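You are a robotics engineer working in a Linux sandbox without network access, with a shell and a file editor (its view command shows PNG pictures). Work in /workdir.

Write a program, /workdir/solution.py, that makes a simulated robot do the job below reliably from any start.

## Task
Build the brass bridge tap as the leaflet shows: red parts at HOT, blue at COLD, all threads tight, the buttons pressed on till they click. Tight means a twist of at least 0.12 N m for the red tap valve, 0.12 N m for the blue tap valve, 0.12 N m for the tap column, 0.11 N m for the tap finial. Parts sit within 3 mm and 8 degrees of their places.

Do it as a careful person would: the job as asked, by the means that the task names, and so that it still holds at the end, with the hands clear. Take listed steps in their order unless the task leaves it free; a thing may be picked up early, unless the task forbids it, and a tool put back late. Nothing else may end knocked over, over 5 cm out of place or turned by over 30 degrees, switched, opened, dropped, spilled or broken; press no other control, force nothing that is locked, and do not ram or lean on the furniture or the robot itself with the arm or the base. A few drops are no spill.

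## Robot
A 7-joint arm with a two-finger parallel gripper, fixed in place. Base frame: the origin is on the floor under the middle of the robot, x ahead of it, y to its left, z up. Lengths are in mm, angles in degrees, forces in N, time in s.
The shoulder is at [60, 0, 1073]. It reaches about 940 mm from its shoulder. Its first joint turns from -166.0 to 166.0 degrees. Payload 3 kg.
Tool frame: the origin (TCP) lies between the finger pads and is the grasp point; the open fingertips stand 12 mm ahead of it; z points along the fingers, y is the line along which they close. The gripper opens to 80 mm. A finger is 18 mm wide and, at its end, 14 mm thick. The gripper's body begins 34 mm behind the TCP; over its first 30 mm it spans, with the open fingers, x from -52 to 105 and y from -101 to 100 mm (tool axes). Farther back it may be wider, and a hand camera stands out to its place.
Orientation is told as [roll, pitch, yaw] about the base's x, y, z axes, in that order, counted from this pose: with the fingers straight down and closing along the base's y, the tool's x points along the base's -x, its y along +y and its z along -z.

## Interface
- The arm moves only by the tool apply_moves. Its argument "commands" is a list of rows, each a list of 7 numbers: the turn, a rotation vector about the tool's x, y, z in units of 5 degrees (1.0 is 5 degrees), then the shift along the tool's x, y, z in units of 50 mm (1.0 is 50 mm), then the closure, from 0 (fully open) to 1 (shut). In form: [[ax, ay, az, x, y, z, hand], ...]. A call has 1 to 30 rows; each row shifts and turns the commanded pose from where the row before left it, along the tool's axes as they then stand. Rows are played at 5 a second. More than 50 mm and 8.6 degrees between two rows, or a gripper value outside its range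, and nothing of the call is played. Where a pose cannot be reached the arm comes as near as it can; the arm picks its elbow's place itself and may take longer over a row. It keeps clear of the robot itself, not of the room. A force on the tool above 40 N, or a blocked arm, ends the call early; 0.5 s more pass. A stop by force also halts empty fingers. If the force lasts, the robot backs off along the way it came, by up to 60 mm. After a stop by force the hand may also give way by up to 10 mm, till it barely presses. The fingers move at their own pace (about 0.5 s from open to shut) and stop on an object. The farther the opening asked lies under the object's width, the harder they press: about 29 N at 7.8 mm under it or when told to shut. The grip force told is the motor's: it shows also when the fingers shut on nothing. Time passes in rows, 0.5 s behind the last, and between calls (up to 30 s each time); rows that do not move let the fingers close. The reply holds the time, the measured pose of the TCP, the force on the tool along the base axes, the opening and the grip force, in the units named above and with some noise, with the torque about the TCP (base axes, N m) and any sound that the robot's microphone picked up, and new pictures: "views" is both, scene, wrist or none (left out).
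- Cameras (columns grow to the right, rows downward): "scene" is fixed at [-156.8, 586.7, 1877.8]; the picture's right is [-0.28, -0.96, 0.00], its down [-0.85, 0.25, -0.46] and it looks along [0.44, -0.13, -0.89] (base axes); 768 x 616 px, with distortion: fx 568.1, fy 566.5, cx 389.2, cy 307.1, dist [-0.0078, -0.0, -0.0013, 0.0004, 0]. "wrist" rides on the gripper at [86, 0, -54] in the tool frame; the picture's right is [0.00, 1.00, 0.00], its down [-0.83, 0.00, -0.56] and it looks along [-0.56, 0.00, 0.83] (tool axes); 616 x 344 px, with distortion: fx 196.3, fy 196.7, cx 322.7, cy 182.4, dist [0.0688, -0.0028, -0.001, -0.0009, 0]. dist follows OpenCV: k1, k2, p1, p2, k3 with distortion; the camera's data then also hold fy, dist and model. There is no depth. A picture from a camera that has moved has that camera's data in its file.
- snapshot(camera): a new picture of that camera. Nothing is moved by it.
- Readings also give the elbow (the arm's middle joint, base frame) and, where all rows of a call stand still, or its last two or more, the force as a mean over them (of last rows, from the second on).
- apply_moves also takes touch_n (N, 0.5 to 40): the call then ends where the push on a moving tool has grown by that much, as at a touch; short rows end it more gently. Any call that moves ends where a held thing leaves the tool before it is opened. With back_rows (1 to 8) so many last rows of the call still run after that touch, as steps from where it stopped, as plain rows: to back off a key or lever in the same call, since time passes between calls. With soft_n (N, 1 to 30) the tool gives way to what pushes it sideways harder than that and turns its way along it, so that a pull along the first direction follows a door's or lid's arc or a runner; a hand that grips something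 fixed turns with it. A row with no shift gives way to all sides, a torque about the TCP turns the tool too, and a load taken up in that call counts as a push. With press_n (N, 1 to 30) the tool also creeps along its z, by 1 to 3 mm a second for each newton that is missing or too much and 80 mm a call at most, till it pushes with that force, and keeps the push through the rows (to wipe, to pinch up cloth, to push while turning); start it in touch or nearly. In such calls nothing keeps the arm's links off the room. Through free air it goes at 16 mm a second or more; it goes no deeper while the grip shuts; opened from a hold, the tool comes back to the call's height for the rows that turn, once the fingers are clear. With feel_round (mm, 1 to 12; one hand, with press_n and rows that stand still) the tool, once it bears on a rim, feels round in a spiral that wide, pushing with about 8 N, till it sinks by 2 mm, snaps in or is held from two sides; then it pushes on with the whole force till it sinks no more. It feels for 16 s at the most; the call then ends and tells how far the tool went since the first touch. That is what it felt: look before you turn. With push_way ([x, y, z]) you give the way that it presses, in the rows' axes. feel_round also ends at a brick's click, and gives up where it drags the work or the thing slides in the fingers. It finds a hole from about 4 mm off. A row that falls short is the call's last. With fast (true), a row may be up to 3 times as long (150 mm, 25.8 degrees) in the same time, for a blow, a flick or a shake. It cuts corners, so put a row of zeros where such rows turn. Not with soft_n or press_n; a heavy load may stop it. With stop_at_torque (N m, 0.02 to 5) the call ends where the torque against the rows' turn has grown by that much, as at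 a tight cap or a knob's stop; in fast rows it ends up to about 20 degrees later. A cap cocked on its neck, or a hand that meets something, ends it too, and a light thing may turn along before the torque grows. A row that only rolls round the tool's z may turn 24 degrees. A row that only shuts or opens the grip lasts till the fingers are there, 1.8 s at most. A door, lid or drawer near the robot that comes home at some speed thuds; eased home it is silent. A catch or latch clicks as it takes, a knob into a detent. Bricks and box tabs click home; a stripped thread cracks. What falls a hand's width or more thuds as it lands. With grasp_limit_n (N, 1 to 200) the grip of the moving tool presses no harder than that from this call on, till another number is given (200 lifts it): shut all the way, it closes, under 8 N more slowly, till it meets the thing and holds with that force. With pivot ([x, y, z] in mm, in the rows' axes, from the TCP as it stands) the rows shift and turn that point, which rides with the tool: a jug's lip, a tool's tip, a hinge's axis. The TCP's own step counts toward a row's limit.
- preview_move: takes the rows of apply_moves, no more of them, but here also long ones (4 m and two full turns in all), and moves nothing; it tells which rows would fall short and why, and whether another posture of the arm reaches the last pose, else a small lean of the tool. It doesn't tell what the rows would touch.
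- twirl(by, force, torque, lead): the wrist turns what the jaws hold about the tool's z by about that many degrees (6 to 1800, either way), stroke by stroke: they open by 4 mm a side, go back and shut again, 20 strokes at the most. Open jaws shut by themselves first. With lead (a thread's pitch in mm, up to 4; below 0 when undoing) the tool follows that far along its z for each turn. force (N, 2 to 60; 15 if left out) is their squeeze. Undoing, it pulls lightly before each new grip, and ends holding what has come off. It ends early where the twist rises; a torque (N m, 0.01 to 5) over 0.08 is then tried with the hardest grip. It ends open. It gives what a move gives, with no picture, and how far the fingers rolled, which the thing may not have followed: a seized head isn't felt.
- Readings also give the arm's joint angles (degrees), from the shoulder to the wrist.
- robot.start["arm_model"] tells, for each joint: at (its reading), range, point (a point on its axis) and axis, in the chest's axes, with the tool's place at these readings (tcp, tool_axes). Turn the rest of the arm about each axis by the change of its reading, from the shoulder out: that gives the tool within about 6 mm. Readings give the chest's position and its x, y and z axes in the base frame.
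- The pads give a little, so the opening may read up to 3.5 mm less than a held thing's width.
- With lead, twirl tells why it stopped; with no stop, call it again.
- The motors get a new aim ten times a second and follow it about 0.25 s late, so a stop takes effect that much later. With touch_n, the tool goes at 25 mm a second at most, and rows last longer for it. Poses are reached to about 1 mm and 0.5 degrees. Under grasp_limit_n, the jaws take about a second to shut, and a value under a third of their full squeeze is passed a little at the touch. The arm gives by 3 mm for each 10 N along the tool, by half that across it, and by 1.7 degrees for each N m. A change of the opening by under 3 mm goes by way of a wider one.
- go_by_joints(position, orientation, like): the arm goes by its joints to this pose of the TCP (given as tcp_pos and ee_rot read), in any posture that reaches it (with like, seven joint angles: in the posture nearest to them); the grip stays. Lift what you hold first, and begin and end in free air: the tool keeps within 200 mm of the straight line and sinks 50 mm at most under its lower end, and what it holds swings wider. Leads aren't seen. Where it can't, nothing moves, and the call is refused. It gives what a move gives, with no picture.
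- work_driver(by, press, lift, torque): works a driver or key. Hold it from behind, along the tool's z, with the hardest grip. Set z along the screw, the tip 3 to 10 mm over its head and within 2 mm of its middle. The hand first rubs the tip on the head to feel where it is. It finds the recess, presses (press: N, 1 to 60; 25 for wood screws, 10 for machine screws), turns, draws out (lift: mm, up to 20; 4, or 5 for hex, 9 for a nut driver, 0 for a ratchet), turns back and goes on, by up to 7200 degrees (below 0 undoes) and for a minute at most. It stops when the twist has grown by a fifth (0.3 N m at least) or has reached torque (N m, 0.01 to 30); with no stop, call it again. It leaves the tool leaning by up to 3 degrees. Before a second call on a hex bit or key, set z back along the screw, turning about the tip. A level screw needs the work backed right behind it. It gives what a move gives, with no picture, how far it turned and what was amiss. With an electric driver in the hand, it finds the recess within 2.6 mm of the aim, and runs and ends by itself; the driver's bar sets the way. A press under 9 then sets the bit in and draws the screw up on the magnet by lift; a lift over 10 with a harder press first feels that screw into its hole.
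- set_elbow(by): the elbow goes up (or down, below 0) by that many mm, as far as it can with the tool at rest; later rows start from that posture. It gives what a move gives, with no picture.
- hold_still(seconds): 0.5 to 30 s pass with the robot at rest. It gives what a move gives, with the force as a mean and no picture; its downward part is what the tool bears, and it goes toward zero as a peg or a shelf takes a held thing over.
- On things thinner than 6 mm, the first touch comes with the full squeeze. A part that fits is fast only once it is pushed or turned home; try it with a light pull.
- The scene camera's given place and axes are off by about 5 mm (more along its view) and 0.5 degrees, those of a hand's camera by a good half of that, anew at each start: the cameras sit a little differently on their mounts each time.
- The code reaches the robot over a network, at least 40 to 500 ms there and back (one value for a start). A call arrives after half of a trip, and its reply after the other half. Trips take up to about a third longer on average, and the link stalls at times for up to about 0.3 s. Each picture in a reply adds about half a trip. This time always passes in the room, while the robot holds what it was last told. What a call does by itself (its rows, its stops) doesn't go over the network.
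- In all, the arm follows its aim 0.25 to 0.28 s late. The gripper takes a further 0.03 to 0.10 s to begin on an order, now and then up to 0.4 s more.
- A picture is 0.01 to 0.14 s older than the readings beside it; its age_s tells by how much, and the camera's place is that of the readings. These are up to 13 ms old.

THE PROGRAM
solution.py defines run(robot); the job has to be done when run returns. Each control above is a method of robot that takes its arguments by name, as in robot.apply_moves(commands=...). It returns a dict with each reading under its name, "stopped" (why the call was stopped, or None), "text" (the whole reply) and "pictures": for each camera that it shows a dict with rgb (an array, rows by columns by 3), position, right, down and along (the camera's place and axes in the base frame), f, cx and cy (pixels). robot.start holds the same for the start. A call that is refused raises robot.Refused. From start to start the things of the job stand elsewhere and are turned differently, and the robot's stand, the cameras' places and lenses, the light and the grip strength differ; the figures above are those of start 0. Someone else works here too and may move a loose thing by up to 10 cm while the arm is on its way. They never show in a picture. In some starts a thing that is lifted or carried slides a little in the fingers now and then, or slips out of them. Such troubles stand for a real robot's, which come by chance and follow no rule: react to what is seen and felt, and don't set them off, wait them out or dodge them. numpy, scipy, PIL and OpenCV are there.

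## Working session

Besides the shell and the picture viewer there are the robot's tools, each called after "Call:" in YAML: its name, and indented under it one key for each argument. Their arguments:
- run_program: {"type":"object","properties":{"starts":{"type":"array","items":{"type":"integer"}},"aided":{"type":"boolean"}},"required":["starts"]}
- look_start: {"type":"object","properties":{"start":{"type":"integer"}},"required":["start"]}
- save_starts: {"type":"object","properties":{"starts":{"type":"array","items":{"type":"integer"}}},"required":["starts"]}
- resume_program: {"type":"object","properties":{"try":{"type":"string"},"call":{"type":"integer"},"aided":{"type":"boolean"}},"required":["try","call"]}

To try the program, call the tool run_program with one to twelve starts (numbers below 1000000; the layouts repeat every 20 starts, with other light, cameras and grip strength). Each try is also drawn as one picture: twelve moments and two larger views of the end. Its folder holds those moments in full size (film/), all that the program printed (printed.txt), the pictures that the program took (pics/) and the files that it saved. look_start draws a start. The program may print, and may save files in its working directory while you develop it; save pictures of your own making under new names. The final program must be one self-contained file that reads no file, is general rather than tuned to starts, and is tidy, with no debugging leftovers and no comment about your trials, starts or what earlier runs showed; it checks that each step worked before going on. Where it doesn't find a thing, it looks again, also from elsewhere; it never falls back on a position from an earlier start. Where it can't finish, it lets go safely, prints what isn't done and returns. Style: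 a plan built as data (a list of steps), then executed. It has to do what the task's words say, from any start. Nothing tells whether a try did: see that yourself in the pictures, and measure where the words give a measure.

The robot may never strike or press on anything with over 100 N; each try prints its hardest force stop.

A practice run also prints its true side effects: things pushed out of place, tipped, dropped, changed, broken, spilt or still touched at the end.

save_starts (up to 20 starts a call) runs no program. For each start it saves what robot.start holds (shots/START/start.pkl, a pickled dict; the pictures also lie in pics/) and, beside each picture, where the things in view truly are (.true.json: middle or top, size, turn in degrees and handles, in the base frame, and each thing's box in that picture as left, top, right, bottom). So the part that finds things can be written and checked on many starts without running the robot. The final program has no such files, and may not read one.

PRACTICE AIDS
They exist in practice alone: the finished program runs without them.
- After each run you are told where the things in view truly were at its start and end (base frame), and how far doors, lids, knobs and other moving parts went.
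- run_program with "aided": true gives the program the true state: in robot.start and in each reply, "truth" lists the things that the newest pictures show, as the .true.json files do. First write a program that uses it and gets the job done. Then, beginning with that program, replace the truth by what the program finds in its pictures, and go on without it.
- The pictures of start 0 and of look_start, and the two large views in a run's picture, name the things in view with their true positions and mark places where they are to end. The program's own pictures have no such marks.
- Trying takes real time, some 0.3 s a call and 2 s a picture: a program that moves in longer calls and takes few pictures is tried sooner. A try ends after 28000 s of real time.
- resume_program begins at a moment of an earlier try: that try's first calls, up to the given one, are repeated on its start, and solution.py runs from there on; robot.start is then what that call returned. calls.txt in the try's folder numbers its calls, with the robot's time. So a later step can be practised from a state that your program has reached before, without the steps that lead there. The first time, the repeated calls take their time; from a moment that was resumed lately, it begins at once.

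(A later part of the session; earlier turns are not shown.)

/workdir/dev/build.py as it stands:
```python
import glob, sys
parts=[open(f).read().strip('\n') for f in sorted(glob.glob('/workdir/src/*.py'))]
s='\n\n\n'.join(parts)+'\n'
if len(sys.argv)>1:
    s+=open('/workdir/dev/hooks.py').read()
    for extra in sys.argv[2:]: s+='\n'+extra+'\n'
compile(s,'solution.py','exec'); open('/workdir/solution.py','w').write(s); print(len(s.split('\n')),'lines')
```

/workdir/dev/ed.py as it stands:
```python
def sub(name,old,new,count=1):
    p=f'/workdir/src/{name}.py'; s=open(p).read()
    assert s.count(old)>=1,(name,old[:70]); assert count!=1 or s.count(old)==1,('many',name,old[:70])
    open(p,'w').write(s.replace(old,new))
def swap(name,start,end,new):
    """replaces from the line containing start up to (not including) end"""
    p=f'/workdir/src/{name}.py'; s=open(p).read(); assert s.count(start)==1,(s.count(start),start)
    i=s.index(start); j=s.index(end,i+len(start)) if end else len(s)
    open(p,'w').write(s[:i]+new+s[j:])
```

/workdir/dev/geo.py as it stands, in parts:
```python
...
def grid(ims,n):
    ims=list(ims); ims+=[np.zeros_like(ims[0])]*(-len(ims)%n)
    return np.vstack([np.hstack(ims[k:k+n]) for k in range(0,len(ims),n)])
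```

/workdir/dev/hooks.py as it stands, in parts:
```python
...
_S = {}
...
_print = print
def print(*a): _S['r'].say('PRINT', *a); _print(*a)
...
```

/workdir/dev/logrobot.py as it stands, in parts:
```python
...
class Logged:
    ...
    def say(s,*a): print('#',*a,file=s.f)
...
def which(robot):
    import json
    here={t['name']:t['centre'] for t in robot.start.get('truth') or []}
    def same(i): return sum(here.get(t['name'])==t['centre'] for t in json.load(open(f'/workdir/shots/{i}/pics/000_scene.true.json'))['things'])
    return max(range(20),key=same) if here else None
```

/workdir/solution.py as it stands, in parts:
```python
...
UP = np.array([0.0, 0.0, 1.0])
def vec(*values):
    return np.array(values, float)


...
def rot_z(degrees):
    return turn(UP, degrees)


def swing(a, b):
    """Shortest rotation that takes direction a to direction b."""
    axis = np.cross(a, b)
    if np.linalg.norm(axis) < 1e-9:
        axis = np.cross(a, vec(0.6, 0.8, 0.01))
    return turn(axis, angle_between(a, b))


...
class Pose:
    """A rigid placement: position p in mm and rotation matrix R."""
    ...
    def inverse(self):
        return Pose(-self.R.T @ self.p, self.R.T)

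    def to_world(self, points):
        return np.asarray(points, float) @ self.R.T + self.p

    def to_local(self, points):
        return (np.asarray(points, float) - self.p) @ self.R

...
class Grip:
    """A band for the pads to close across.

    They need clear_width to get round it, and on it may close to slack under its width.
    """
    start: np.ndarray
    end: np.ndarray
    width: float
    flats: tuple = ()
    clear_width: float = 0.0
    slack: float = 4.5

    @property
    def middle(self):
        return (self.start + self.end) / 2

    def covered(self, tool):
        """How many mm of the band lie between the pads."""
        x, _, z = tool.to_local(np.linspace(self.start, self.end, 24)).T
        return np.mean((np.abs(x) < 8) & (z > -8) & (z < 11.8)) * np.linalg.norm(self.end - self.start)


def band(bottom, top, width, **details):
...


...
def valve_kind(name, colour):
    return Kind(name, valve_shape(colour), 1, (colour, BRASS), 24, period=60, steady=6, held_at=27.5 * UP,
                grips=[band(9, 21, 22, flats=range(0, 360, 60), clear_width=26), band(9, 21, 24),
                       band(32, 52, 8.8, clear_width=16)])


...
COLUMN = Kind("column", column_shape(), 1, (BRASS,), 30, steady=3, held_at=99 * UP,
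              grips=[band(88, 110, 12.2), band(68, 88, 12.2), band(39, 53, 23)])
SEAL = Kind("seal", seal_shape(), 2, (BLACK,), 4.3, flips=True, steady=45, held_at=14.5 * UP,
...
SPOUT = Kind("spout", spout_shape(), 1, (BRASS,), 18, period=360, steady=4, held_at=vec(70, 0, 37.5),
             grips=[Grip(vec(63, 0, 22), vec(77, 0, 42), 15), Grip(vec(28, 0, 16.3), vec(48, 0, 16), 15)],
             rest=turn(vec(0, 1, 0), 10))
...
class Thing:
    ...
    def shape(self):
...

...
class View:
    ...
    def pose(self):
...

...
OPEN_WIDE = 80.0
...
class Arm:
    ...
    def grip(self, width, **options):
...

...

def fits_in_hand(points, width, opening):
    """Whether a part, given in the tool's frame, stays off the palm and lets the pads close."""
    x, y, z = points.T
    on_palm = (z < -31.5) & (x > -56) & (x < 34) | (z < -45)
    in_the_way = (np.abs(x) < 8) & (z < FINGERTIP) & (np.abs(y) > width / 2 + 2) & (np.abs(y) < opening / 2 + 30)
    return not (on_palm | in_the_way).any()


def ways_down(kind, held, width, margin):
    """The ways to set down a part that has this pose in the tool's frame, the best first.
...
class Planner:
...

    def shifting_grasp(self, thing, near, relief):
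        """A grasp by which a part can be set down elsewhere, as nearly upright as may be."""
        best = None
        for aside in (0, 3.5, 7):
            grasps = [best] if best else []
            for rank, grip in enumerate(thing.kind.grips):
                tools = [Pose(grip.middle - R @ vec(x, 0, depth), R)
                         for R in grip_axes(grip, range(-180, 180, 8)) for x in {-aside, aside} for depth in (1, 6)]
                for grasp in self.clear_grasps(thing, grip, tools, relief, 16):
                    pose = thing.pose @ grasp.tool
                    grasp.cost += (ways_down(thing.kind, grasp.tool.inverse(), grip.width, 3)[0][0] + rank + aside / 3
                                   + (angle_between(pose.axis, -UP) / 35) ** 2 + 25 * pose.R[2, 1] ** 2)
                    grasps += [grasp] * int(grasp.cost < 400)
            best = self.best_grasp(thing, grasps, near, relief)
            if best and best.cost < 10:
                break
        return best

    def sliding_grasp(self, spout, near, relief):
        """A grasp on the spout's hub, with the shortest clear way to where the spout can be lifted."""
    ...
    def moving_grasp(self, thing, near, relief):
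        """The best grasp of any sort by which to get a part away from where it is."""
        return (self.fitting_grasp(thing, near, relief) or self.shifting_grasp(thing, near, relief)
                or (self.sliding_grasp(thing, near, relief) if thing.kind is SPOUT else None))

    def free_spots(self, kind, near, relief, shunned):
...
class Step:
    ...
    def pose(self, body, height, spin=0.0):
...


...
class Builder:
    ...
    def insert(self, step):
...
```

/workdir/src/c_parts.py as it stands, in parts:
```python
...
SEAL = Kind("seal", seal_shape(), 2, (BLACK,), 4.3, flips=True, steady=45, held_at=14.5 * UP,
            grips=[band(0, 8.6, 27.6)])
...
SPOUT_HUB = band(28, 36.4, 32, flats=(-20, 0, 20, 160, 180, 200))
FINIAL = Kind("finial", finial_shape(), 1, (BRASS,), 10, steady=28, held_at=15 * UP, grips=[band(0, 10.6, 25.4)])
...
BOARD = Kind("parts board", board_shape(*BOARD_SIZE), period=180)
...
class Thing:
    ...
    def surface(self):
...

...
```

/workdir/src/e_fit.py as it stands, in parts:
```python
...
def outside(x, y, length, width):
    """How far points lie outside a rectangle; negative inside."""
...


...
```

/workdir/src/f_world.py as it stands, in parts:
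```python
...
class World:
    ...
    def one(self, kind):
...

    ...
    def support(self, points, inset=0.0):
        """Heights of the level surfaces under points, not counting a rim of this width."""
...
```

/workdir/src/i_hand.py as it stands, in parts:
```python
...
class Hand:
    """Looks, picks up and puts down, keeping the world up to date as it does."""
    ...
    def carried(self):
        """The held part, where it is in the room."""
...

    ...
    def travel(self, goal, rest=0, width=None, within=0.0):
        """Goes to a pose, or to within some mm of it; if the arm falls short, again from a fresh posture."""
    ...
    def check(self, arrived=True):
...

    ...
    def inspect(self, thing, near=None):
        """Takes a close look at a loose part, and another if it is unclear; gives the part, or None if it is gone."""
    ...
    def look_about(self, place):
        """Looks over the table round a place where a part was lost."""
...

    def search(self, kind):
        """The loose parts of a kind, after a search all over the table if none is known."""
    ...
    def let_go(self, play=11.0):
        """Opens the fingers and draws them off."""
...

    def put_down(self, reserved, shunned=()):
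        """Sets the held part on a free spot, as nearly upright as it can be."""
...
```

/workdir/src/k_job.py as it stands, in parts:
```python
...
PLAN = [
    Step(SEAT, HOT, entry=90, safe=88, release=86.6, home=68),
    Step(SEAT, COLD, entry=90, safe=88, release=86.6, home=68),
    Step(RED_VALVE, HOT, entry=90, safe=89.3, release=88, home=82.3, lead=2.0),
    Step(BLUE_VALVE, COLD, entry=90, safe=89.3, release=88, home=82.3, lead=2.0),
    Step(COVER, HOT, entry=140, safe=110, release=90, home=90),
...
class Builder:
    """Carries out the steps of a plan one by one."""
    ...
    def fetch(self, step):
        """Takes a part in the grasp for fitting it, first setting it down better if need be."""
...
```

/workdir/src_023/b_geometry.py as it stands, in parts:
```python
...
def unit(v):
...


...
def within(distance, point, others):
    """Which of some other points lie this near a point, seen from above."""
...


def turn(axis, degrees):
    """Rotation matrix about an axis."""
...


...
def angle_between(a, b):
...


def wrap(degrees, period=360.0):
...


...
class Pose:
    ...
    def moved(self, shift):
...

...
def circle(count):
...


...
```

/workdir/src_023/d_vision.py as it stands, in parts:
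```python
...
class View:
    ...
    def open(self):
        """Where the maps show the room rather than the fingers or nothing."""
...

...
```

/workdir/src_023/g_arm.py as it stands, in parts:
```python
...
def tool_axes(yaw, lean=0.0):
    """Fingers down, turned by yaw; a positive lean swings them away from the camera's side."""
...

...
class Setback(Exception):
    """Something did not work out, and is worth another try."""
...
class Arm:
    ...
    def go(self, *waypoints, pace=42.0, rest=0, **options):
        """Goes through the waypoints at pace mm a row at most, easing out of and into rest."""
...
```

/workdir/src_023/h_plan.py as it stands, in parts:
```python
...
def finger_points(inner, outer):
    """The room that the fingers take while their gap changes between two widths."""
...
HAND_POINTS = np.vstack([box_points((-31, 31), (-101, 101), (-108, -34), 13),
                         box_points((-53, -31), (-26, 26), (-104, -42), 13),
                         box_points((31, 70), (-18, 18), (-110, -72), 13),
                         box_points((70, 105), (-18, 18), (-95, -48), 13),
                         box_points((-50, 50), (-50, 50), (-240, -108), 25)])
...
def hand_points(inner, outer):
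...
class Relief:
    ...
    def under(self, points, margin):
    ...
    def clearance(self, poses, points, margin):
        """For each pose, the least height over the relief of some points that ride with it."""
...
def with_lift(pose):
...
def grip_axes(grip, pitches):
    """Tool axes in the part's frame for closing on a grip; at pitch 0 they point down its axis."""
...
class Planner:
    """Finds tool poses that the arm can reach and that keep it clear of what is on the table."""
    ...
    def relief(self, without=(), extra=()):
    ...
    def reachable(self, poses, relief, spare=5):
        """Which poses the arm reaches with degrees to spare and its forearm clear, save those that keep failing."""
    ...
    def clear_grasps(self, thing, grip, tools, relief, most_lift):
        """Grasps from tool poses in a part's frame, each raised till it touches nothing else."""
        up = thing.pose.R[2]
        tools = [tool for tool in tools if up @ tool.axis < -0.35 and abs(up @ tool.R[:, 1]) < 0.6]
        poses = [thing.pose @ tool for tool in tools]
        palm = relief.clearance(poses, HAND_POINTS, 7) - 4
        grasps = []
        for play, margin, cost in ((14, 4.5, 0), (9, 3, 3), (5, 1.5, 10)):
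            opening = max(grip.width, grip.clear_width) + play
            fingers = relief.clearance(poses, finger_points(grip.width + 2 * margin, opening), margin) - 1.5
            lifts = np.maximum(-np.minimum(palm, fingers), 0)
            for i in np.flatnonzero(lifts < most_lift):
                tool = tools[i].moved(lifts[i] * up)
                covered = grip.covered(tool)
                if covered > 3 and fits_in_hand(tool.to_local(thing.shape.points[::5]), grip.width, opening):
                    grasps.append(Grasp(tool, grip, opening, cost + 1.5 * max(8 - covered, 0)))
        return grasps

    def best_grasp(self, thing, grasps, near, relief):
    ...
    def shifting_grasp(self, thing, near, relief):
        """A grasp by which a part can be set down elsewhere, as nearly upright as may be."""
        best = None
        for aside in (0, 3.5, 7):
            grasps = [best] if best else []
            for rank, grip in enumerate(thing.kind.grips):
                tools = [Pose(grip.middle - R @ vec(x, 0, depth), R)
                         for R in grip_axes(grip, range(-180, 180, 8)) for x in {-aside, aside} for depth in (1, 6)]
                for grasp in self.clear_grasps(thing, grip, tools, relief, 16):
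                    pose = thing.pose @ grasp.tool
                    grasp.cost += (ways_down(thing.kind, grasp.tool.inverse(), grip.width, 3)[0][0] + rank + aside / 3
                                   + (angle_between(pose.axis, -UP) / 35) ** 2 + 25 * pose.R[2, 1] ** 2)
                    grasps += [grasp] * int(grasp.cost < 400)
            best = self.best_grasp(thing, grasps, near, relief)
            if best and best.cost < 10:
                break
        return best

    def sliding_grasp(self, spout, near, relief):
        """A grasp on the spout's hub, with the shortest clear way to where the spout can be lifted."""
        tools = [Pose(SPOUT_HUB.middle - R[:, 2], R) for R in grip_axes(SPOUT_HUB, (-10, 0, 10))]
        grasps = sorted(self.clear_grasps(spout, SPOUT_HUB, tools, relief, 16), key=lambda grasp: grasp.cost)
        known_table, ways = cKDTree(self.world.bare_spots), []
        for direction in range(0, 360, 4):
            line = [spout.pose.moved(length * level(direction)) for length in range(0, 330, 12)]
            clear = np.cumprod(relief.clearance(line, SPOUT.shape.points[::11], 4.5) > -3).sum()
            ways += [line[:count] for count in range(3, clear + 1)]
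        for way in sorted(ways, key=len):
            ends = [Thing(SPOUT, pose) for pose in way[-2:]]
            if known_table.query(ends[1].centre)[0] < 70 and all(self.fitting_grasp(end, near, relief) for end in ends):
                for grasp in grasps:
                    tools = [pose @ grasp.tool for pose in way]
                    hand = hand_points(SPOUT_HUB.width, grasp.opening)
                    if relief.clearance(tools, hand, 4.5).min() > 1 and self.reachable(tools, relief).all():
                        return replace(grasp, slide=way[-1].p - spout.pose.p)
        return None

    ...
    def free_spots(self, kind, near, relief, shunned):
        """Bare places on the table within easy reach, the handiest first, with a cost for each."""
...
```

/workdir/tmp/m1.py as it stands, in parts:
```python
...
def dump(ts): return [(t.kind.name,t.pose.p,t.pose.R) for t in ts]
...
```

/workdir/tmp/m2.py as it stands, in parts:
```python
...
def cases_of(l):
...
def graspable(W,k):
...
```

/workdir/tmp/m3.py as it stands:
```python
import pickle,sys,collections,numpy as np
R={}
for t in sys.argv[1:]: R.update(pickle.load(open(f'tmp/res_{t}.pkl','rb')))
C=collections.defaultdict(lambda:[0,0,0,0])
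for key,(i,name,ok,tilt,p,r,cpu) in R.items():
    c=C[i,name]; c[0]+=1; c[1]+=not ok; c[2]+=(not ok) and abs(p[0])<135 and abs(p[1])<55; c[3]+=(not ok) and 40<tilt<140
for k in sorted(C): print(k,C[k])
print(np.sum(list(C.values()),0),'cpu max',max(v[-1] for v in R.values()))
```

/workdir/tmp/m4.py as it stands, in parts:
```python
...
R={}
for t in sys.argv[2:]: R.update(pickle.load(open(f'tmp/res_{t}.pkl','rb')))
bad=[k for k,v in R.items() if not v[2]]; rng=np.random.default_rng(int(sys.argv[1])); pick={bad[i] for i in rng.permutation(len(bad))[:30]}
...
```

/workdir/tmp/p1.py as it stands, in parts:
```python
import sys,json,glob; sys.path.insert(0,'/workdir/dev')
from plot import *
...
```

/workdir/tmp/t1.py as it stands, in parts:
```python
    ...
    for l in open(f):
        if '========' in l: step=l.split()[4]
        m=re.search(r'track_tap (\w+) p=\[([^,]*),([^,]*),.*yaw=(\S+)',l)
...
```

View /workdir/tmp/bad.png

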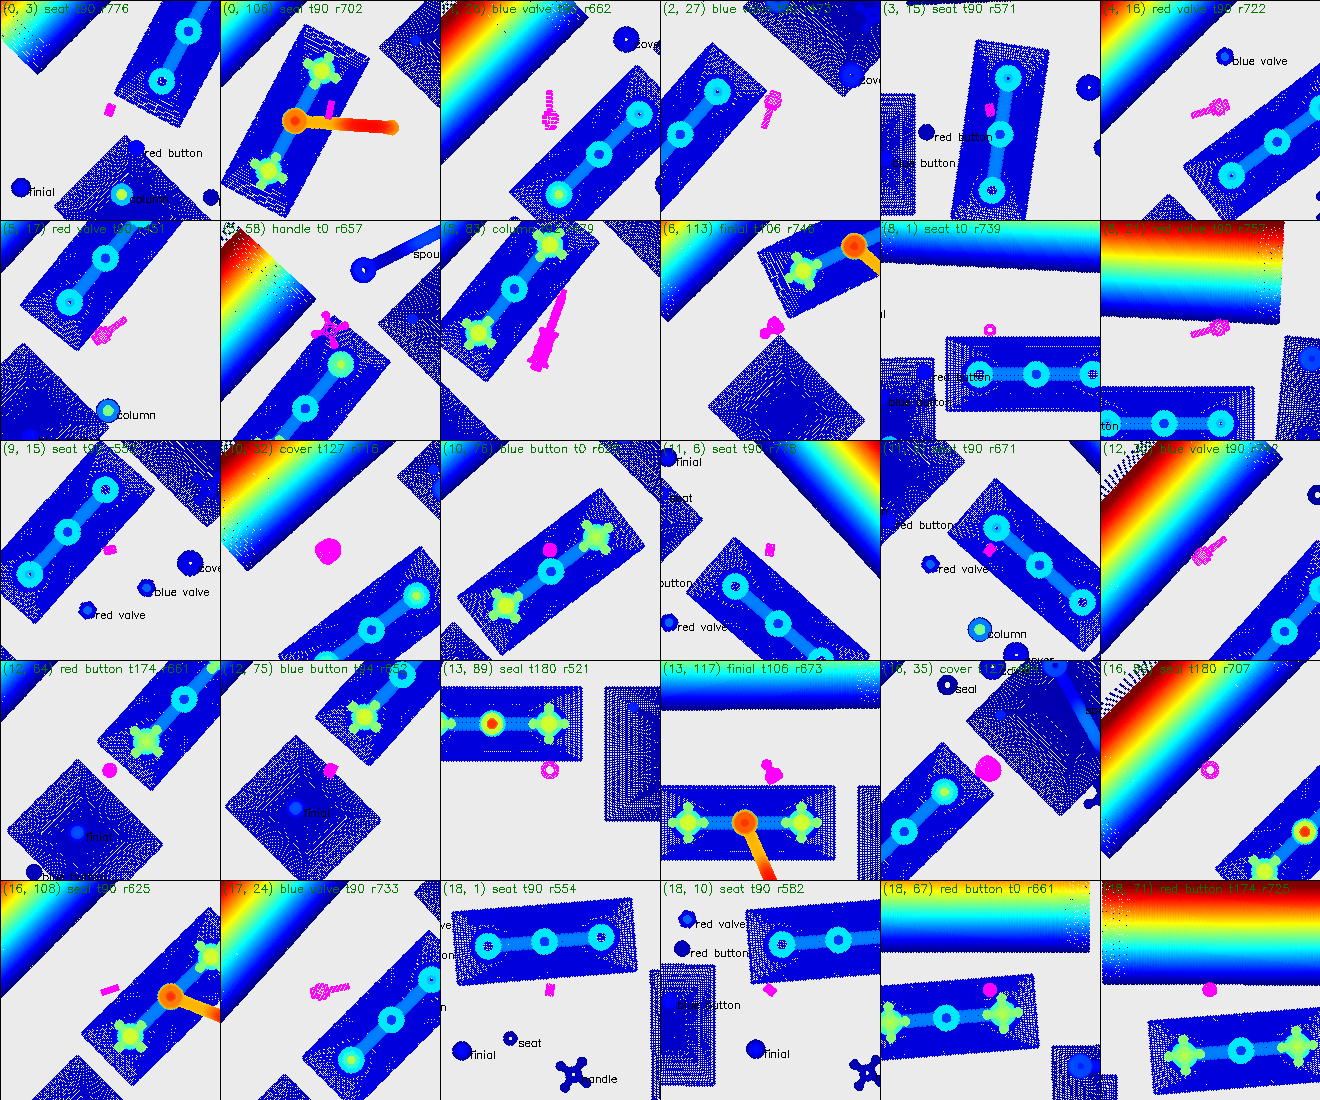

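```bash
cd /workdir && cat > tmp/m5.py <<'EOF'
import glob,re,numpy as np
for f in sorted(glob.glob('runs/0*/trace.txt')):
    L=open(f).read().split('\n'); body=None; want=None; last=None
    for line in L:
        m=re.search(r'track_tap True p=\[([^\]]*)\] yaw=(\S+)',line)
        if m: body=(np.array(m[1].split(','),float),np.radians(float(m[2])))
        m=re.search(r' p=\[([^\]]*)\]',line)
        if m and not line.startswith('#'): last=np.array(m[1].split(','),float)
        def loc(p):
            d=p-body[0]; c,s=np.cos(body[1]),np.sin(body[1]); return np.array([c*d[0]+s*d[1],-s*d[0]+c*d[1],d[2]]).round()
        m=re.search(r'PRINT .*: the (.*) slipped',line)
        if m and body:
            if want: print(f[5:17],want,'not found')
            want=(m[1],loc(last) if last is not None else None)
        m=re.search(r'< inspect (.*) c=\[([^\]]*)\] tilt=(\d+)',line)
        if m and want and m[1]==want[0]:
            print(f[5:17],want[0],'from',want[1],'->',loc(np.array(m[2].split(','),float)),'tilt',m[3]); want=None
    if want: print(f[5:17],want,'not found')
EOF
python tmp/m5.py; ls runs | wc -l
```

```text
012_start38/ blue valve from [415. 198.  85.] -> [391. 182.   9.] tilt 97
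013_start40/ blue valve from [-234.  -44.  189.] -> [-372.  -12.   12.] tilt 90
013_start49/ spout from [ -3. 118.  65.] -> [-65. 121.  25.] tilt 11
013_start54/ spout from [297. -32.  83.] -> [297. -34.  35.] tilt 11
014_start54/ blue valve from [ -20. -126.   71.] -> [ -20. -126.   29.] tilt 0
015_start69/ cover from [  88. -167.   64.] -> [-232. -165.   11.] tilt 136
016_start46/ blue valve from [-224.  -55.   73.] -> [-251.  -22.   11.] tilt 91
016_start46/ column from [ -90. -289.  145.] -> [ -89. -280.   64.] tilt 0
016_start70/ ('red valve', array([-151., -175.,   72.])) not found
021_start36/ blue valve from [-207.  124.   72.] -> [-207.  123.   29.] tilt 0
021_start37/ handle from [480. -64.  60.] -> [483. -60.   8.] tilt 0
021_start89/ red valve from [ -67. -101.   73.] -> [ -79. -139.   11.] tilt 93
021_start89/ red valve from [-137. -150.   73.] -> [-110. -171.   12.] tilt 89
022_start60/ handle from [159. -78. 150.] -> [ 271. -192.   20.] tilt 0
022_start60/ handle from [ 251. -231.   72.] -> [ 250. -228.   20.] tilt 0
022_start62/ spout from [339. -44.  85.] -> [340. -42.  37.] tilt 9
022_start62/ spout from [186. -54. 177.] -> [173. -60.  13.] tilt 96
022_start62/ spout from [294. -71.  76.] -> [293. -74.  25.] tilt 96
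022_start64/ column from [-356. -154.  144.] -> [-355. -156.   64.] tilt 0
022_start64/ seal from [141.  38. 187.] -> [220.  66.  16.] tilt 3
022_start79/ column from [137. 117. 145.] -> [134. 115.  64.] tilt 0
92
```

```bash
cd /workdir && cat > tmp/e1.py <<'EOF'
import sys; sys.path.insert(0,'/workdir/dev')
from ed import *
sub('c_parts','''    They need clear_width to get round it, and on it may close to slack under its width.
    """''','''    They need clear_width to get round it, and on it may close to slack under its width.
    The less sure their hold on it, the higher its cost.
    """''')
sub('c_parts','''    slack: float = 4.5
''','''    slack: float = 4.5
    cost: float = 0.0
''')
sub('c_parts','''band(9, 21, 24),
                       band(32, 52, 8.8, clear_width=16)])''','''band(9, 21, 24, cost=1),
                       band(32, 52, 8.8, clear_width=16, cost=2)])''')
sub('c_parts','band(68, 88, 12.2), band(39, 53, 23)]','band(68, 88, 12.2, cost=1), band(39, 53, 23, cost=2)]')
sub('c_parts','vec(48, 0, 16), 15)]','vec(48, 0, 16), 15, cost=1)]')
sub('h_plan','''def fits_in_hand(''','''def pinches(thing):
    """Grips across a part as it lies, in every level direction; it may turn as the pads close."""
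    middle, upright = thing.kind.anchor * UP, swing(UP, thing.pose.R[2])
    for angle in range(0, 180, 6):
        frame = Pose(middle, upright @ rot_z(angle))
        points = frame.to_local(thing.shape.points)
        x, y, z = points[np.abs(points[:, 1]) < 9.5].T
        left, right, width = x < x.min() + 1.5, x > x.max() - 1.5, np.ptp(x)
        top = vec(x.min() + width / 2, 0, min(z[left].max(), z[right].max()))
        if width < OPEN_WIDE - 14:
            yield Grip(*frame.to_world([top - 8 * UP, top]), width, flats=(angle, angle + 180), slack=width - 4,
                       cost=abs(y[left].mean() - y[right].mean()))


def fits_in_hand(''')
sub('h_plan','''    def shifting_grasp(self, thing, near, relief):
        """A grasp by which a part can be set down elsewhere, as nearly upright as may be."""''','''    def shifting_grasp(self, thing, near, relief, anyhow=False):
        """A grasp by which a part can be set down elsewhere, as nearly upright as may be."""''')
sub('h_plan','for rank, grip in enumerate(thing.kind.grips):','for grip in pinches(thing) if anyhow else thing.kind.grips:')
sub('h_plan','''grasp.cost += (ways_down(thing.kind, grasp.tool.inverse(), grip.width, 3)[0][0] + rank + aside / 3
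                                   + (angle''','''grasp.cost += (ways_down(thing.kind, grasp.tool.inverse(), grip.width, 3)[0][0] + grip.cost
                                   + aside / 3 + (angle''')
sub('h_plan','''                or (self.sliding_grasp(thing, near, relief) if thing.kind is SPOUT else None))''','''                or (self.sliding_grasp(thing, near, relief) if thing.kind is SPOUT
                    else self.shifting_grasp(thing, near, relief, anyhow=True)))''')
EOF
python tmp/e1.py; cat dev/load.py; cat > tmp/m6.py <<'EOF'
# re-rates the cases that had no grasp: m6.py newtag oldtag
import sys; sys.path.insert(0,'/workdir/tmp')
from m2 import *
R=pickle.load(open(f'tmp/res_{sys.argv[2]}.pkl','rb'))
for l in sorted({k[0] for k in R}):
    for key,i,W,k in cases_of(l):
        if not R[key][2]:
            t0=time.time(); g=graspable(W,k); v=list(R[key]); v[2]=bool(g); v[-1]=time.time()-t0; R[key]=tuple(v)
pickle.dump(R,open(f'tmp/res_{sys.argv[1]}.pkl','wb'))
EOF
export OMP_NUM_THREADS=1; (time python tmp/m6.py b0 a0) > tmp/m1a.log 2>&1 & (python tmp/m6.py b1 a1) > tmp/m1b.log 2>&1; wait; cat tmp/m1a.log tmp/m1b.log; python tmp/m3.py b0 b1; python tmp/m4.py 0 b0 b1; cmp solution.py tmp/solution_023.py
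```

```text
import glob, pickle, json, time, sys
def _load(g, upto='z'):
    for f in sorted(glob.glob('/workdir/src/*.py')):
        if f.split('/')[-1][0] <= upto:
            exec(compile(open(f).read(), f, 'exec'), g)
_load(globals())
def things(i): return json.load(open(f'/workdir/shots/{i}/pics/000_scene.true.json'))['things']

real	4m48.981s
user	4m45.465s
sys	0m2.643s
(0, 'seat') [152, 11, np.int64(6), 3]
(1, 'seat') [152, 10, np.int64(9), 6]
(2, 'red valve') [152, 5, np.int64(3), 5]
(3, 'blue valve') [152, 2, np.int64(1), 2]
(4, 'cover') [152, 1, np.int64(1), 1]
(5, 'cover') [152, 1, np.int64(1), 1]
(6, 'handle') [152, 0, 0, 0]
(7, 'handle') [152, 1, np.int64(1), 0]
(8, 'red button') [152, 13, np.int64(3), 7]
(9, 'blue button') [152, 12, np.int64(5), 5]
(10, 'column') [152, 5, np.int64(5), 5]
(11, 'seal') [152, 13, np.int64(4), 4]
(12, 'spout') [152, 24, np.int64(15), 13]
(13, 'seal') [152, 26, np.int64(12), 4]
(14, 'finial') [152, 32, np.int64(13), 27]
[2280  156   79   83] cpu max 8.599577903747559
```

View /workdir/tmp/bad.png

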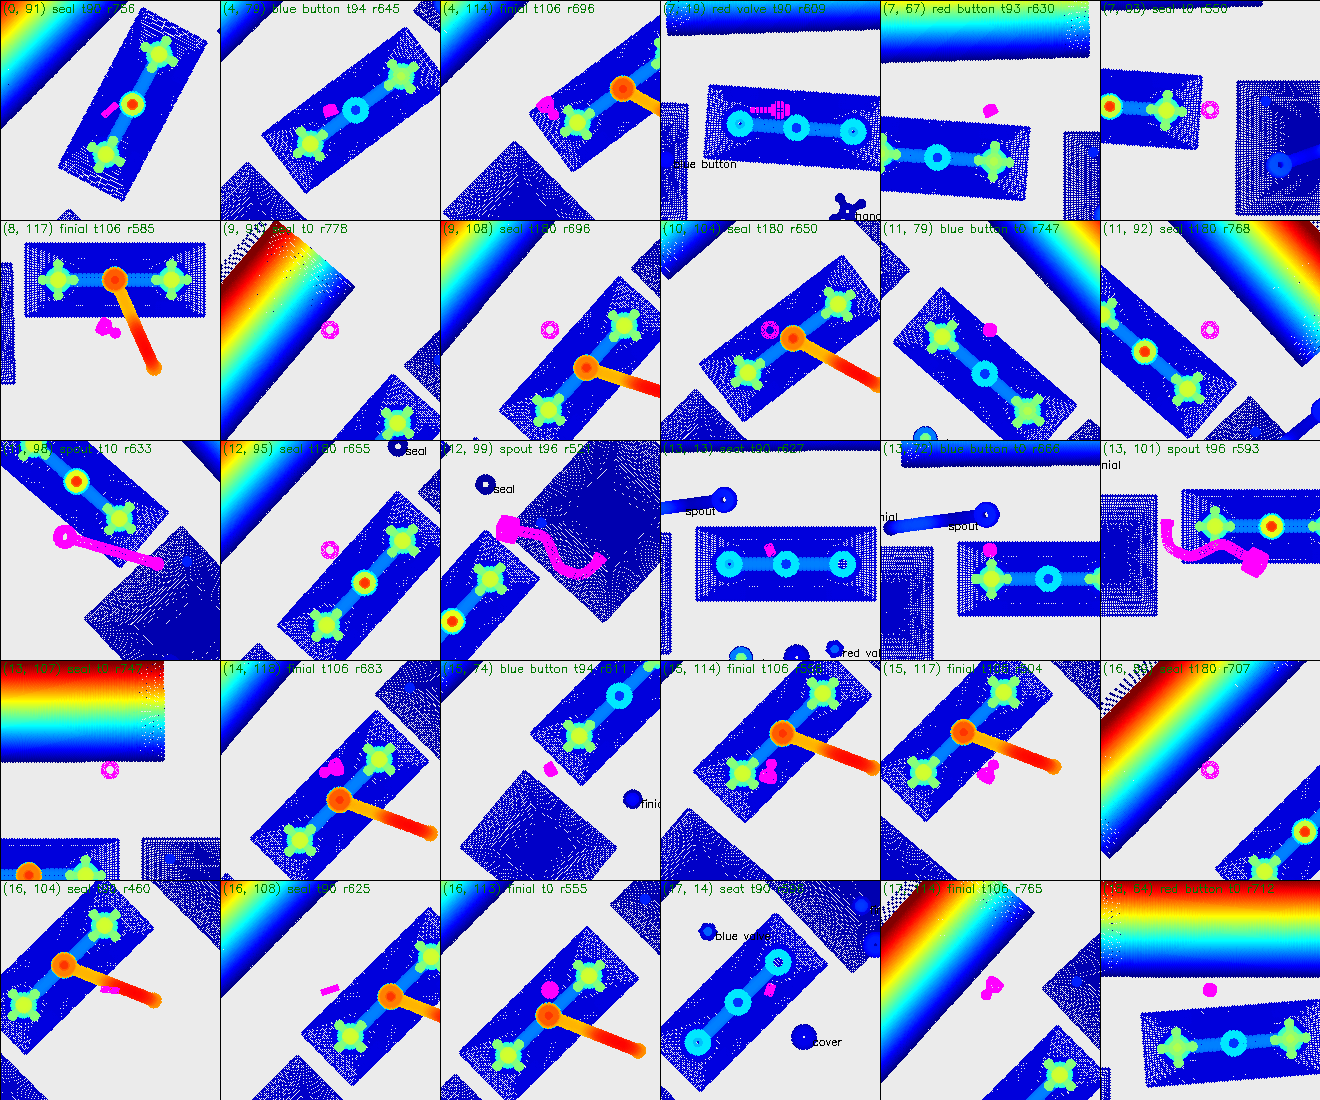

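```bash
cd /workdir && cat > tmp/m7.py <<'EOF'
import sys; sys.path.insert(0,'/workdir/tmp')
from m2 import *
key,i,W,k=[c for c in cases_of(10) if c[1]==14][0]
print(W.body.pose.p,W.body.pose.yaw,W.one(BOARD).pose.p,W.one(BOARD).pose.yaw)
ims=[]
for yaw in range(0,360,30):
    R=rot_z(yaw)@turn(vec(0,1,0),106); t=Thing(FINIAL,Pose(vec(391,486,914)-R@FINIAL.shape.centre,R)); t.pose=t.pose.moved((W.floor-t.surface[:,2].min())*UP)
    for _ in range(10):
        P=t.surface; bad=P[:,2]<W.support(P)-0.5
        if bad.any(): t.pose=t.pose.moved(unit((t.centre-P[bad].mean(0))*(1,1,0)))
    W.loose=[t]; t0=time.time(); g=graspable(W,k)
    if g:
        T=t.pose@g.tool; print(yaw,'pinch' if g.grip.flats else 'band',f'w={g.grip.width:.0f} open={g.opening:.0f} skew={g.grip.cost:.1f} cost={g.cost:.0f} lean={angle_between(T.axis,-UP):.0f} to axis {angle_between(T.R[:,1],t.pose.axis):.0f} cpu={time.time()-t0:.1f}')
    else: print(yaw,None)
EOF
OMP_NUM_THREADS=1 python tmp/m7.py
```

```text
[249.86565112 584.02354638 904.        ] -52.69971624753693 [496.86445755 385.11012244 904.        ] 134.6290912391745
0 pinch w=27 open=41 skew=0.9 cost=46 lean=28 to axis 113 cpu=1.3
30 pinch w=27 open=41 skew=0.9 cost=59 lean=4 to axis 113 cpu=1.3
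60 pinch w=27 open=32 skew=0.9 cost=64 lean=36 to axis 67 cpu=1.2
90 band w=25 open=39 skew=0.0 cost=69 lean=22 to axis 90 cpu=0.2
120 band w=25 open=39 skew=0.0 cost=59 lean=2 to axis 90 cpu=0.2
150 band w=25 open=39 skew=0.0 cost=56 lean=16 to axis 90 cpu=0.2
180 band w=25 open=39 skew=0.0 cost=59 lean=14 to axis 90 cpu=0.2
210 band w=25 open=39 skew=0.0 cost=60 lean=2 to axis 90 cpu=0.2
240 pinch w=37 open=51 skew=3.0 cost=62 lean=20 to axis 29 cpu=1.1
270 pinch w=27 open=41 skew=0.9 cost=48 lean=20 to axis 67 cpu=1.1
300 band w=25 open=39 skew=0.0 cost=48 lean=14 to axis 90 cpu=0.2
330 band w=25 open=39 skew=0.0 cost=27 lean=46 to axis 90 cpu=0.2
```

```bash
cd /workdir && cat > tmp/m8.py <<'EOF'
import sys; sys.path.insert(0,'/workdir/tmp')
from m2 import *
R={}
for t in sys.argv[2:]: R.update(pickle.load(open(f'tmp/res_{t}.pkl','rb')))
pick=[k for k,v in R.items() if not v[2] and v[1]==sys.argv[1]]
ims=[]
for l in sorted({k[0] for k in pick}):
    for key,i,W,k in cases_of(l):
        if key in pick:
            t=W.loose.pop(); im=top(W,centre=t.centre,span=400,size=200,spots=False); c=t.centre
            for P in t.surface: cv2.circle(im,(int(100-(P[1]-c[1])/2),int(100-(P[0]-c[0])/2)),0,(255,0,255),-1)
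            cv2.putText(im,f'{key} t{t.pose.tilt:.0f} r{R[key][5]} z{t.surface[:,2].min()-W.floor:.0f}',(2,12),0,0.38,(0,120,0),1); im[0]=im[:,0]=0; ims.append(im)
cv2.imwrite('tmp/bad.png',grid(ims,6))
EOF
python tmp/m8.py spout b0 b1
```

```text
(no output)
```

View /workdir/tmp/bad.png

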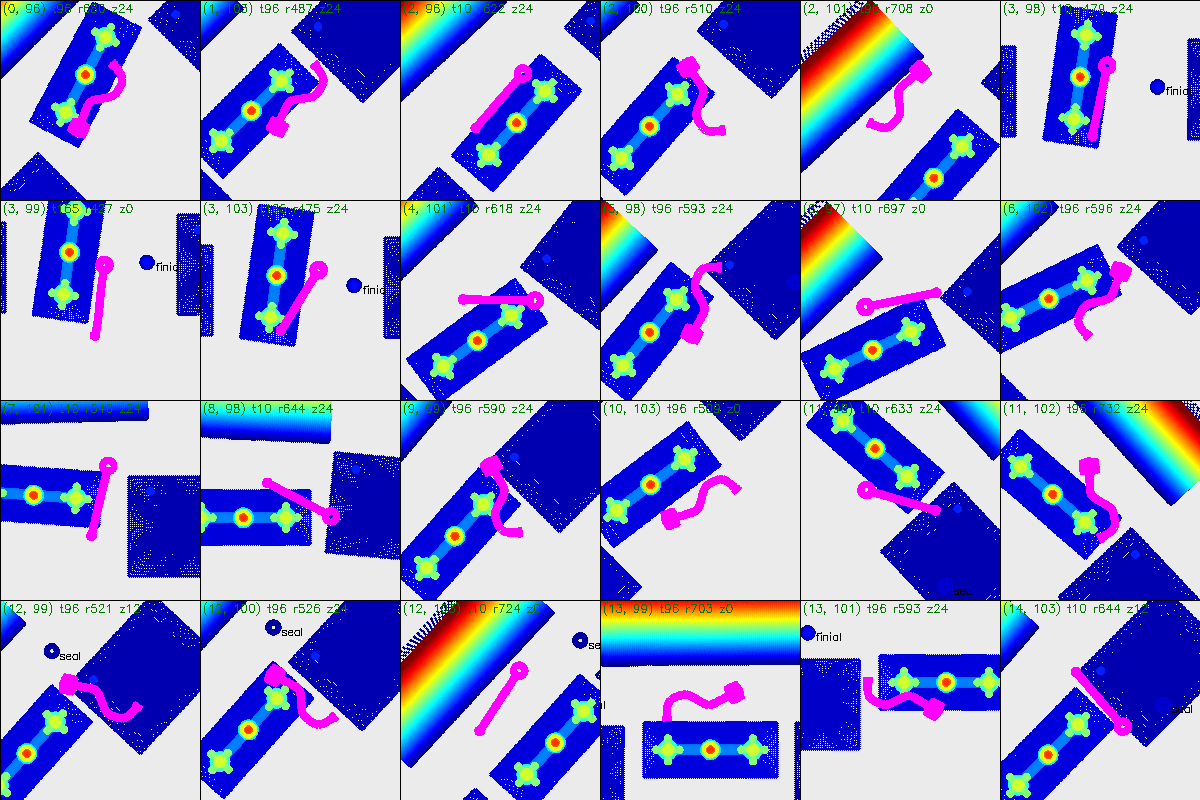

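```bash
cd /workdir && cat > tmp/e2.py <<'EOF'
import sys; sys.path.insert(0,'/workdir/dev')
from ed import *
sub('h_plan','''        tools = [Pose(SPOUT_HUB.middle - R[:, 2], R) for R in grip_axes(SPOUT_HUB, (-10, 0, 10))]
        grasps = sorted(self.clear_grasps(spout, SPOUT_HUB, tools, relief, 16), key=lambda grasp: grasp.cost)
''','''        grasps = []
        for grip, lean in [(SPOUT_HUB, 10)] + [(pinch, 50) for pinch in pinches(spout)]:
            tools = [Pose(grip.middle - R[:, 2], R) for R in grip_axes(grip, range(-lean, lean + 1, 10))]
            grasps += self.clear_grasps(spout, grip, tools, relief, 16)
        grasps.sort(key=lambda grasp: grasp.cost)
''')
sub('h_plan','hand_points(SPOUT_HUB.width, grasp.opening)','hand_points(grasp.grip.width, grasp.opening)')
sub('h_plan','cost + 1.5 * max(8 - covered, 0)))','cost + grip.cost + 1.5 * max(8 - covered, 0)))')
sub('h_plan','''[0][0] + grip.cost
                                   + aside / 3 + (angle''','''[0][0] + aside / 3
                                   + (angle''')
sub('h_plan','cost=abs(y[left].mean() - y[right].mean()))','cost=20 + abs(y[left].mean() - y[right].mean()))')
sub('h_plan','range(-180, 180, 8))','range(-180, 180, 4 if anyhow else 8))')
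EOF
python tmp/e2.py
export OMP_NUM_THREADS=1; (time python tmp/m6.py c0 b0) > tmp/m1a.log 2>&1 & (python tmp/m6.py c1 b1) > tmp/m1b.log 2>&1; wait; cat tmp/m1a.log tmp/m1b.log; python tmp/m3.py c0 c1
```

```text
real	2m30.218s
user	2m26.388s
sys	0m2.947s
(0, 'seat') [152, 10, np.int64(5), 3]
(1, 'seat') [152, 10, np.int64(9), 6]
(2, 'red valve') [152, 5, np.int64(3), 5]
(3, 'blue valve') [152, 2, np.int64(1), 2]
(4, 'cover') [152, 1, np.int64(1), 1]
(5, 'cover') [152, 1, np.int64(1), 1]
(6, 'handle') [152, 0, 0, 0]
(7, 'handle') [152, 1, np.int64(1), 0]
(8, 'red button') [152, 13, np.int64(3), 7]
(9, 'blue button') [152, 12, np.int64(5), 5]
(10, 'column') [152, 5, np.int64(5), 5]
(11, 'seal') [152, 12, np.int64(3), 4]
(12, 'spout') [152, 16, np.int64(9), 9]
(13, 'seal') [152, 26, np.int64(12), 4]
(14, 'finial') [152, 31, np.int64(12), 26]
[2280  145   70   78] cpu max 7.081317901611328
```

```bash
cd /workdir && python - <<'EOF'
import sys; sys.path.insert(0,'/workdir/dev')
from ed import *
sub('h_plan','range(-180, 180, 4 if anyhow else 8))','range(-180, 180, 8))')
EOF
cat dev/logrobot.py; cat > dev/laydown.py <<'EOF'
# practice: lay parts on their sides, then have them fetched; nothing is built
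from logrobot import which
_pinches=pinches; _moving=Planner.moving_grasp
def _some(thing):
    gs=list(_pinches(thing))
    if _S.get('force') is None: return gs
    return [g for g in gs if abs(wrap(g.flats[0]-_S['force'],180))<16] or gs
pinches=_some
def _forced(s,thing,near,relief):
    if _S.get('force') is not None and thing.kind is _S['kind']: return s.shifting_grasp(thing,near,relief,True)
    return _moving(s,thing,near,relief)
Planner.moving_grasp=_forced
_close=Hand.close_on
def _close_on(s,thing,grasp):
    pinch=grasp.grip.cost>=20
    if pinch: _S['force']=None
    T=thing.pose@grasp.tool
    tag=f"P{angle_between(T.R[:,1],thing.pose.axis):.0f}/w{grasp.grip.width:.0f}" if pinch else 'g'
    try: _close(s,thing,grasp); _S['log'].append(tag+(f'>{s.held_width:.0f}' if pinch else ''))
    except Setback: _S['log'].append(tag+'X'); raise
Hand.close_on=_close_on
def _lay(b,step,rng,by_plate):
    hand,arm,pl,W=b.hand,b.arm,b.planner,b.world; kind=step.kind
    thing=hand.inspect(hand.search(kind)[0]); relief=pl.relief([thing]); grasps=[]
    for grip in kind.grips:
        tools=[Pose(grip.middle-R@vec(0,0,5),R) for R in grip_axes(grip,(-45,45) if kind is not SEAL else (-15,15))]
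        grasps+=pl.clear_grasps(thing,grip,tools,relief,16)
    g=pl.best_grasp(thing,grasps,arm.pose,relief)
    if not g: raise Setback('no leaning grasp')
    hand.pick(thing,g); relief=pl.relief(); held=hand.held
    for _ in range(4000):
        if by_plate:
            q=vec(rng.uniform(-200,200),rng.uniform(-110,130),0)
            if not 10<outside(q[0],q[1],270,110)<(70 if q[1]>55 else 32): continue
            c=W.body.pose.to_world(q)
        else:
            c=pl.free_spots(kind,arm.pose,relief,())[0][rng.integers(20)]
        R=min((tool_axes(y,l) for y in [rng.uniform(0,360)] for l in (-45,45)),key=lambda R:abs((R@held.pose.axis)[2]))
        T=Pose(c-R@held.centre,R); P=T.to_world(held.surface); T=T.moved((W.support(c)-P[:,2].min())*UP)
        if relief.under(P,3).max()>W.support(c)+1: continue
        lift=max(0,1-relief.clearance([T],finger_points(hand.held_width,hand.held_width+12),3)[0],4-relief.clearance([T],HAND_POINTS,7)[0])
        T=T.moved(lift*UP)
        if (8<lift<45 if by_plate else lift<12) and pl.reachable(with_lift(T),relief).all(): break
    else: hand.put_down([]); raise Setback('no place')
    hand.travel(T.moved(18*UP)); arm.go(T,pace=3,touch_n=2.5); hand.check(); W.loose.append(hand.carried()); laid=W.loose[-1]; hand.let_go(); return laid
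def _practise(b):
    lay=which(_S['r']); rng=np.random.default_rng(lay+SEED); by_plate=BY_PLATE(lay)
    for i in ORDER:
        step=PLAN[i]; _S.update(step=i,log=[],force=None,kind=step.kind); _S['r'].say('========',i,str(step))
        try:
            if b.hand.held: b.hand.put_down([])
            laid=_lay(b,step,rng,by_plate)
        except (Setback,Impasse) as e: _print(step.kind.name,'not laid:',e); continue
        twins=[t.centre for t in b.world.loose if t.kind is step.kind and t is not laid]
        b.hand.search=lambda kind:[t for t in Hand.search(b.hand,kind) if not any(within(12,t.centre,twins))] or (_S['log'].append('LOST') or Hand.search(b.hand,kind))
        _S.update(log=[],force=None if by_plate else rng.uniform(0,180)); ok=False
        for _ in range(4):
            try:
                if b.hand.held: b.hand.put_down([])
                if b.hand.lost_at is not None: b.hand.look_about(b.hand.lost_at)
                b.fetch(step); ok=True; break
            except (Setback,Impasse) as e: _S['r'].say('SETBACK',e); _S['log'].append('('+str(e)[4:28]+')')
        del b.hand.search
        _print(step.kind.name,'ok' if ok else 'FAILED',' '.join(_S['log'])); _S['r'].say('RESULT',step.kind.name,ok,_S['log'])
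Builder.build=_practise
Builder.undone=lambda s:['(practice)']
EOF
python dev/build.py dev "$(cat dev/laydown.py)" "SEED=0; ORDER=[14,2,0,4,8,10,3,9]; BY_PLATE=lambda l:l%2"
```

```text
import pickle, time, numpy as np
STD=('time','tcp_pos','ee_rot','force:','ft_torque','gripper_width','finger_force','joint angles','elbow','chest','joints allow','truth','stops so far')
class Logged:
    """Practice only: writes every call to trace.txt and keeps the pictures."""
    def __init__(s,robot,keep=True):
        s.robot=robot; s.start=robot.start; s.Refused=robot.Refused; s.f=open('trace.txt','w',buffering=1); s.n=0; s.last=robot.start; s.truth={}
        s.pics=open('pics.pkl','wb') if keep else None; s.tag=''; s.t0=time.time(); s.seen=robot.start.get('truth')
    def say(s,*a): print('#',*a,file=s.f)
    def __getattr__(s,name):
        def call(**kw):
            r=getattr(s.robot,name)(**kw); s.n+=1
            if r.get('truth'): s.seen=r['truth']
            opts={k:(v if k!='commands' else len(v)) for k,v in kw.items()}
            if 'tcp_pos' in r:
                s.last=r; extra=[l for l in r['text'].split('\n') if not l.startswith(STD)]
                print(s.n,name[:6],*(f'{k[:5]}={v}' for k,v in opts.items()),f"t={r['time']} p={r['tcp_pos']} r={r['ee_rot']} F={r['force']} T={r['ft_torque']} w={r['gripper_width']} g={r['finger_force']}".replace(', ',','),*extra,file=s.f)
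            else: print(s.n,name,opts,r['text'][:200] if name!='snapshot' else '',file=s.f)
            if s.pics and r.get('pictures'):
                pickle.dump(dict(n=s.n,tag=s.tag,pictures=r['pictures'],truth=r.get('truth'),reading={k:v for k,v in s.last.items() if k not in('pictures','truth')}),s.pics); s.pics.flush()
            return r
        return call
def read_pics(path):
    out=[]
    with open(path+'/pics.pkl','rb') as f:
        while True:
            try: out.append(pickle.load(f))
            except EOFError: return out
def which(robot):
    import json
    here={t['name']:t['centre'] for t in robot.start.get('truth') or []}
    def same(i): return sum(here.get(t['name'])==t['centre'] for t in json.load(open(f'/workdir/shots/{i}/pics/000_scene.true.json'))['things'])
    return max(range(20),key=same) if here else None
2760 lines
```

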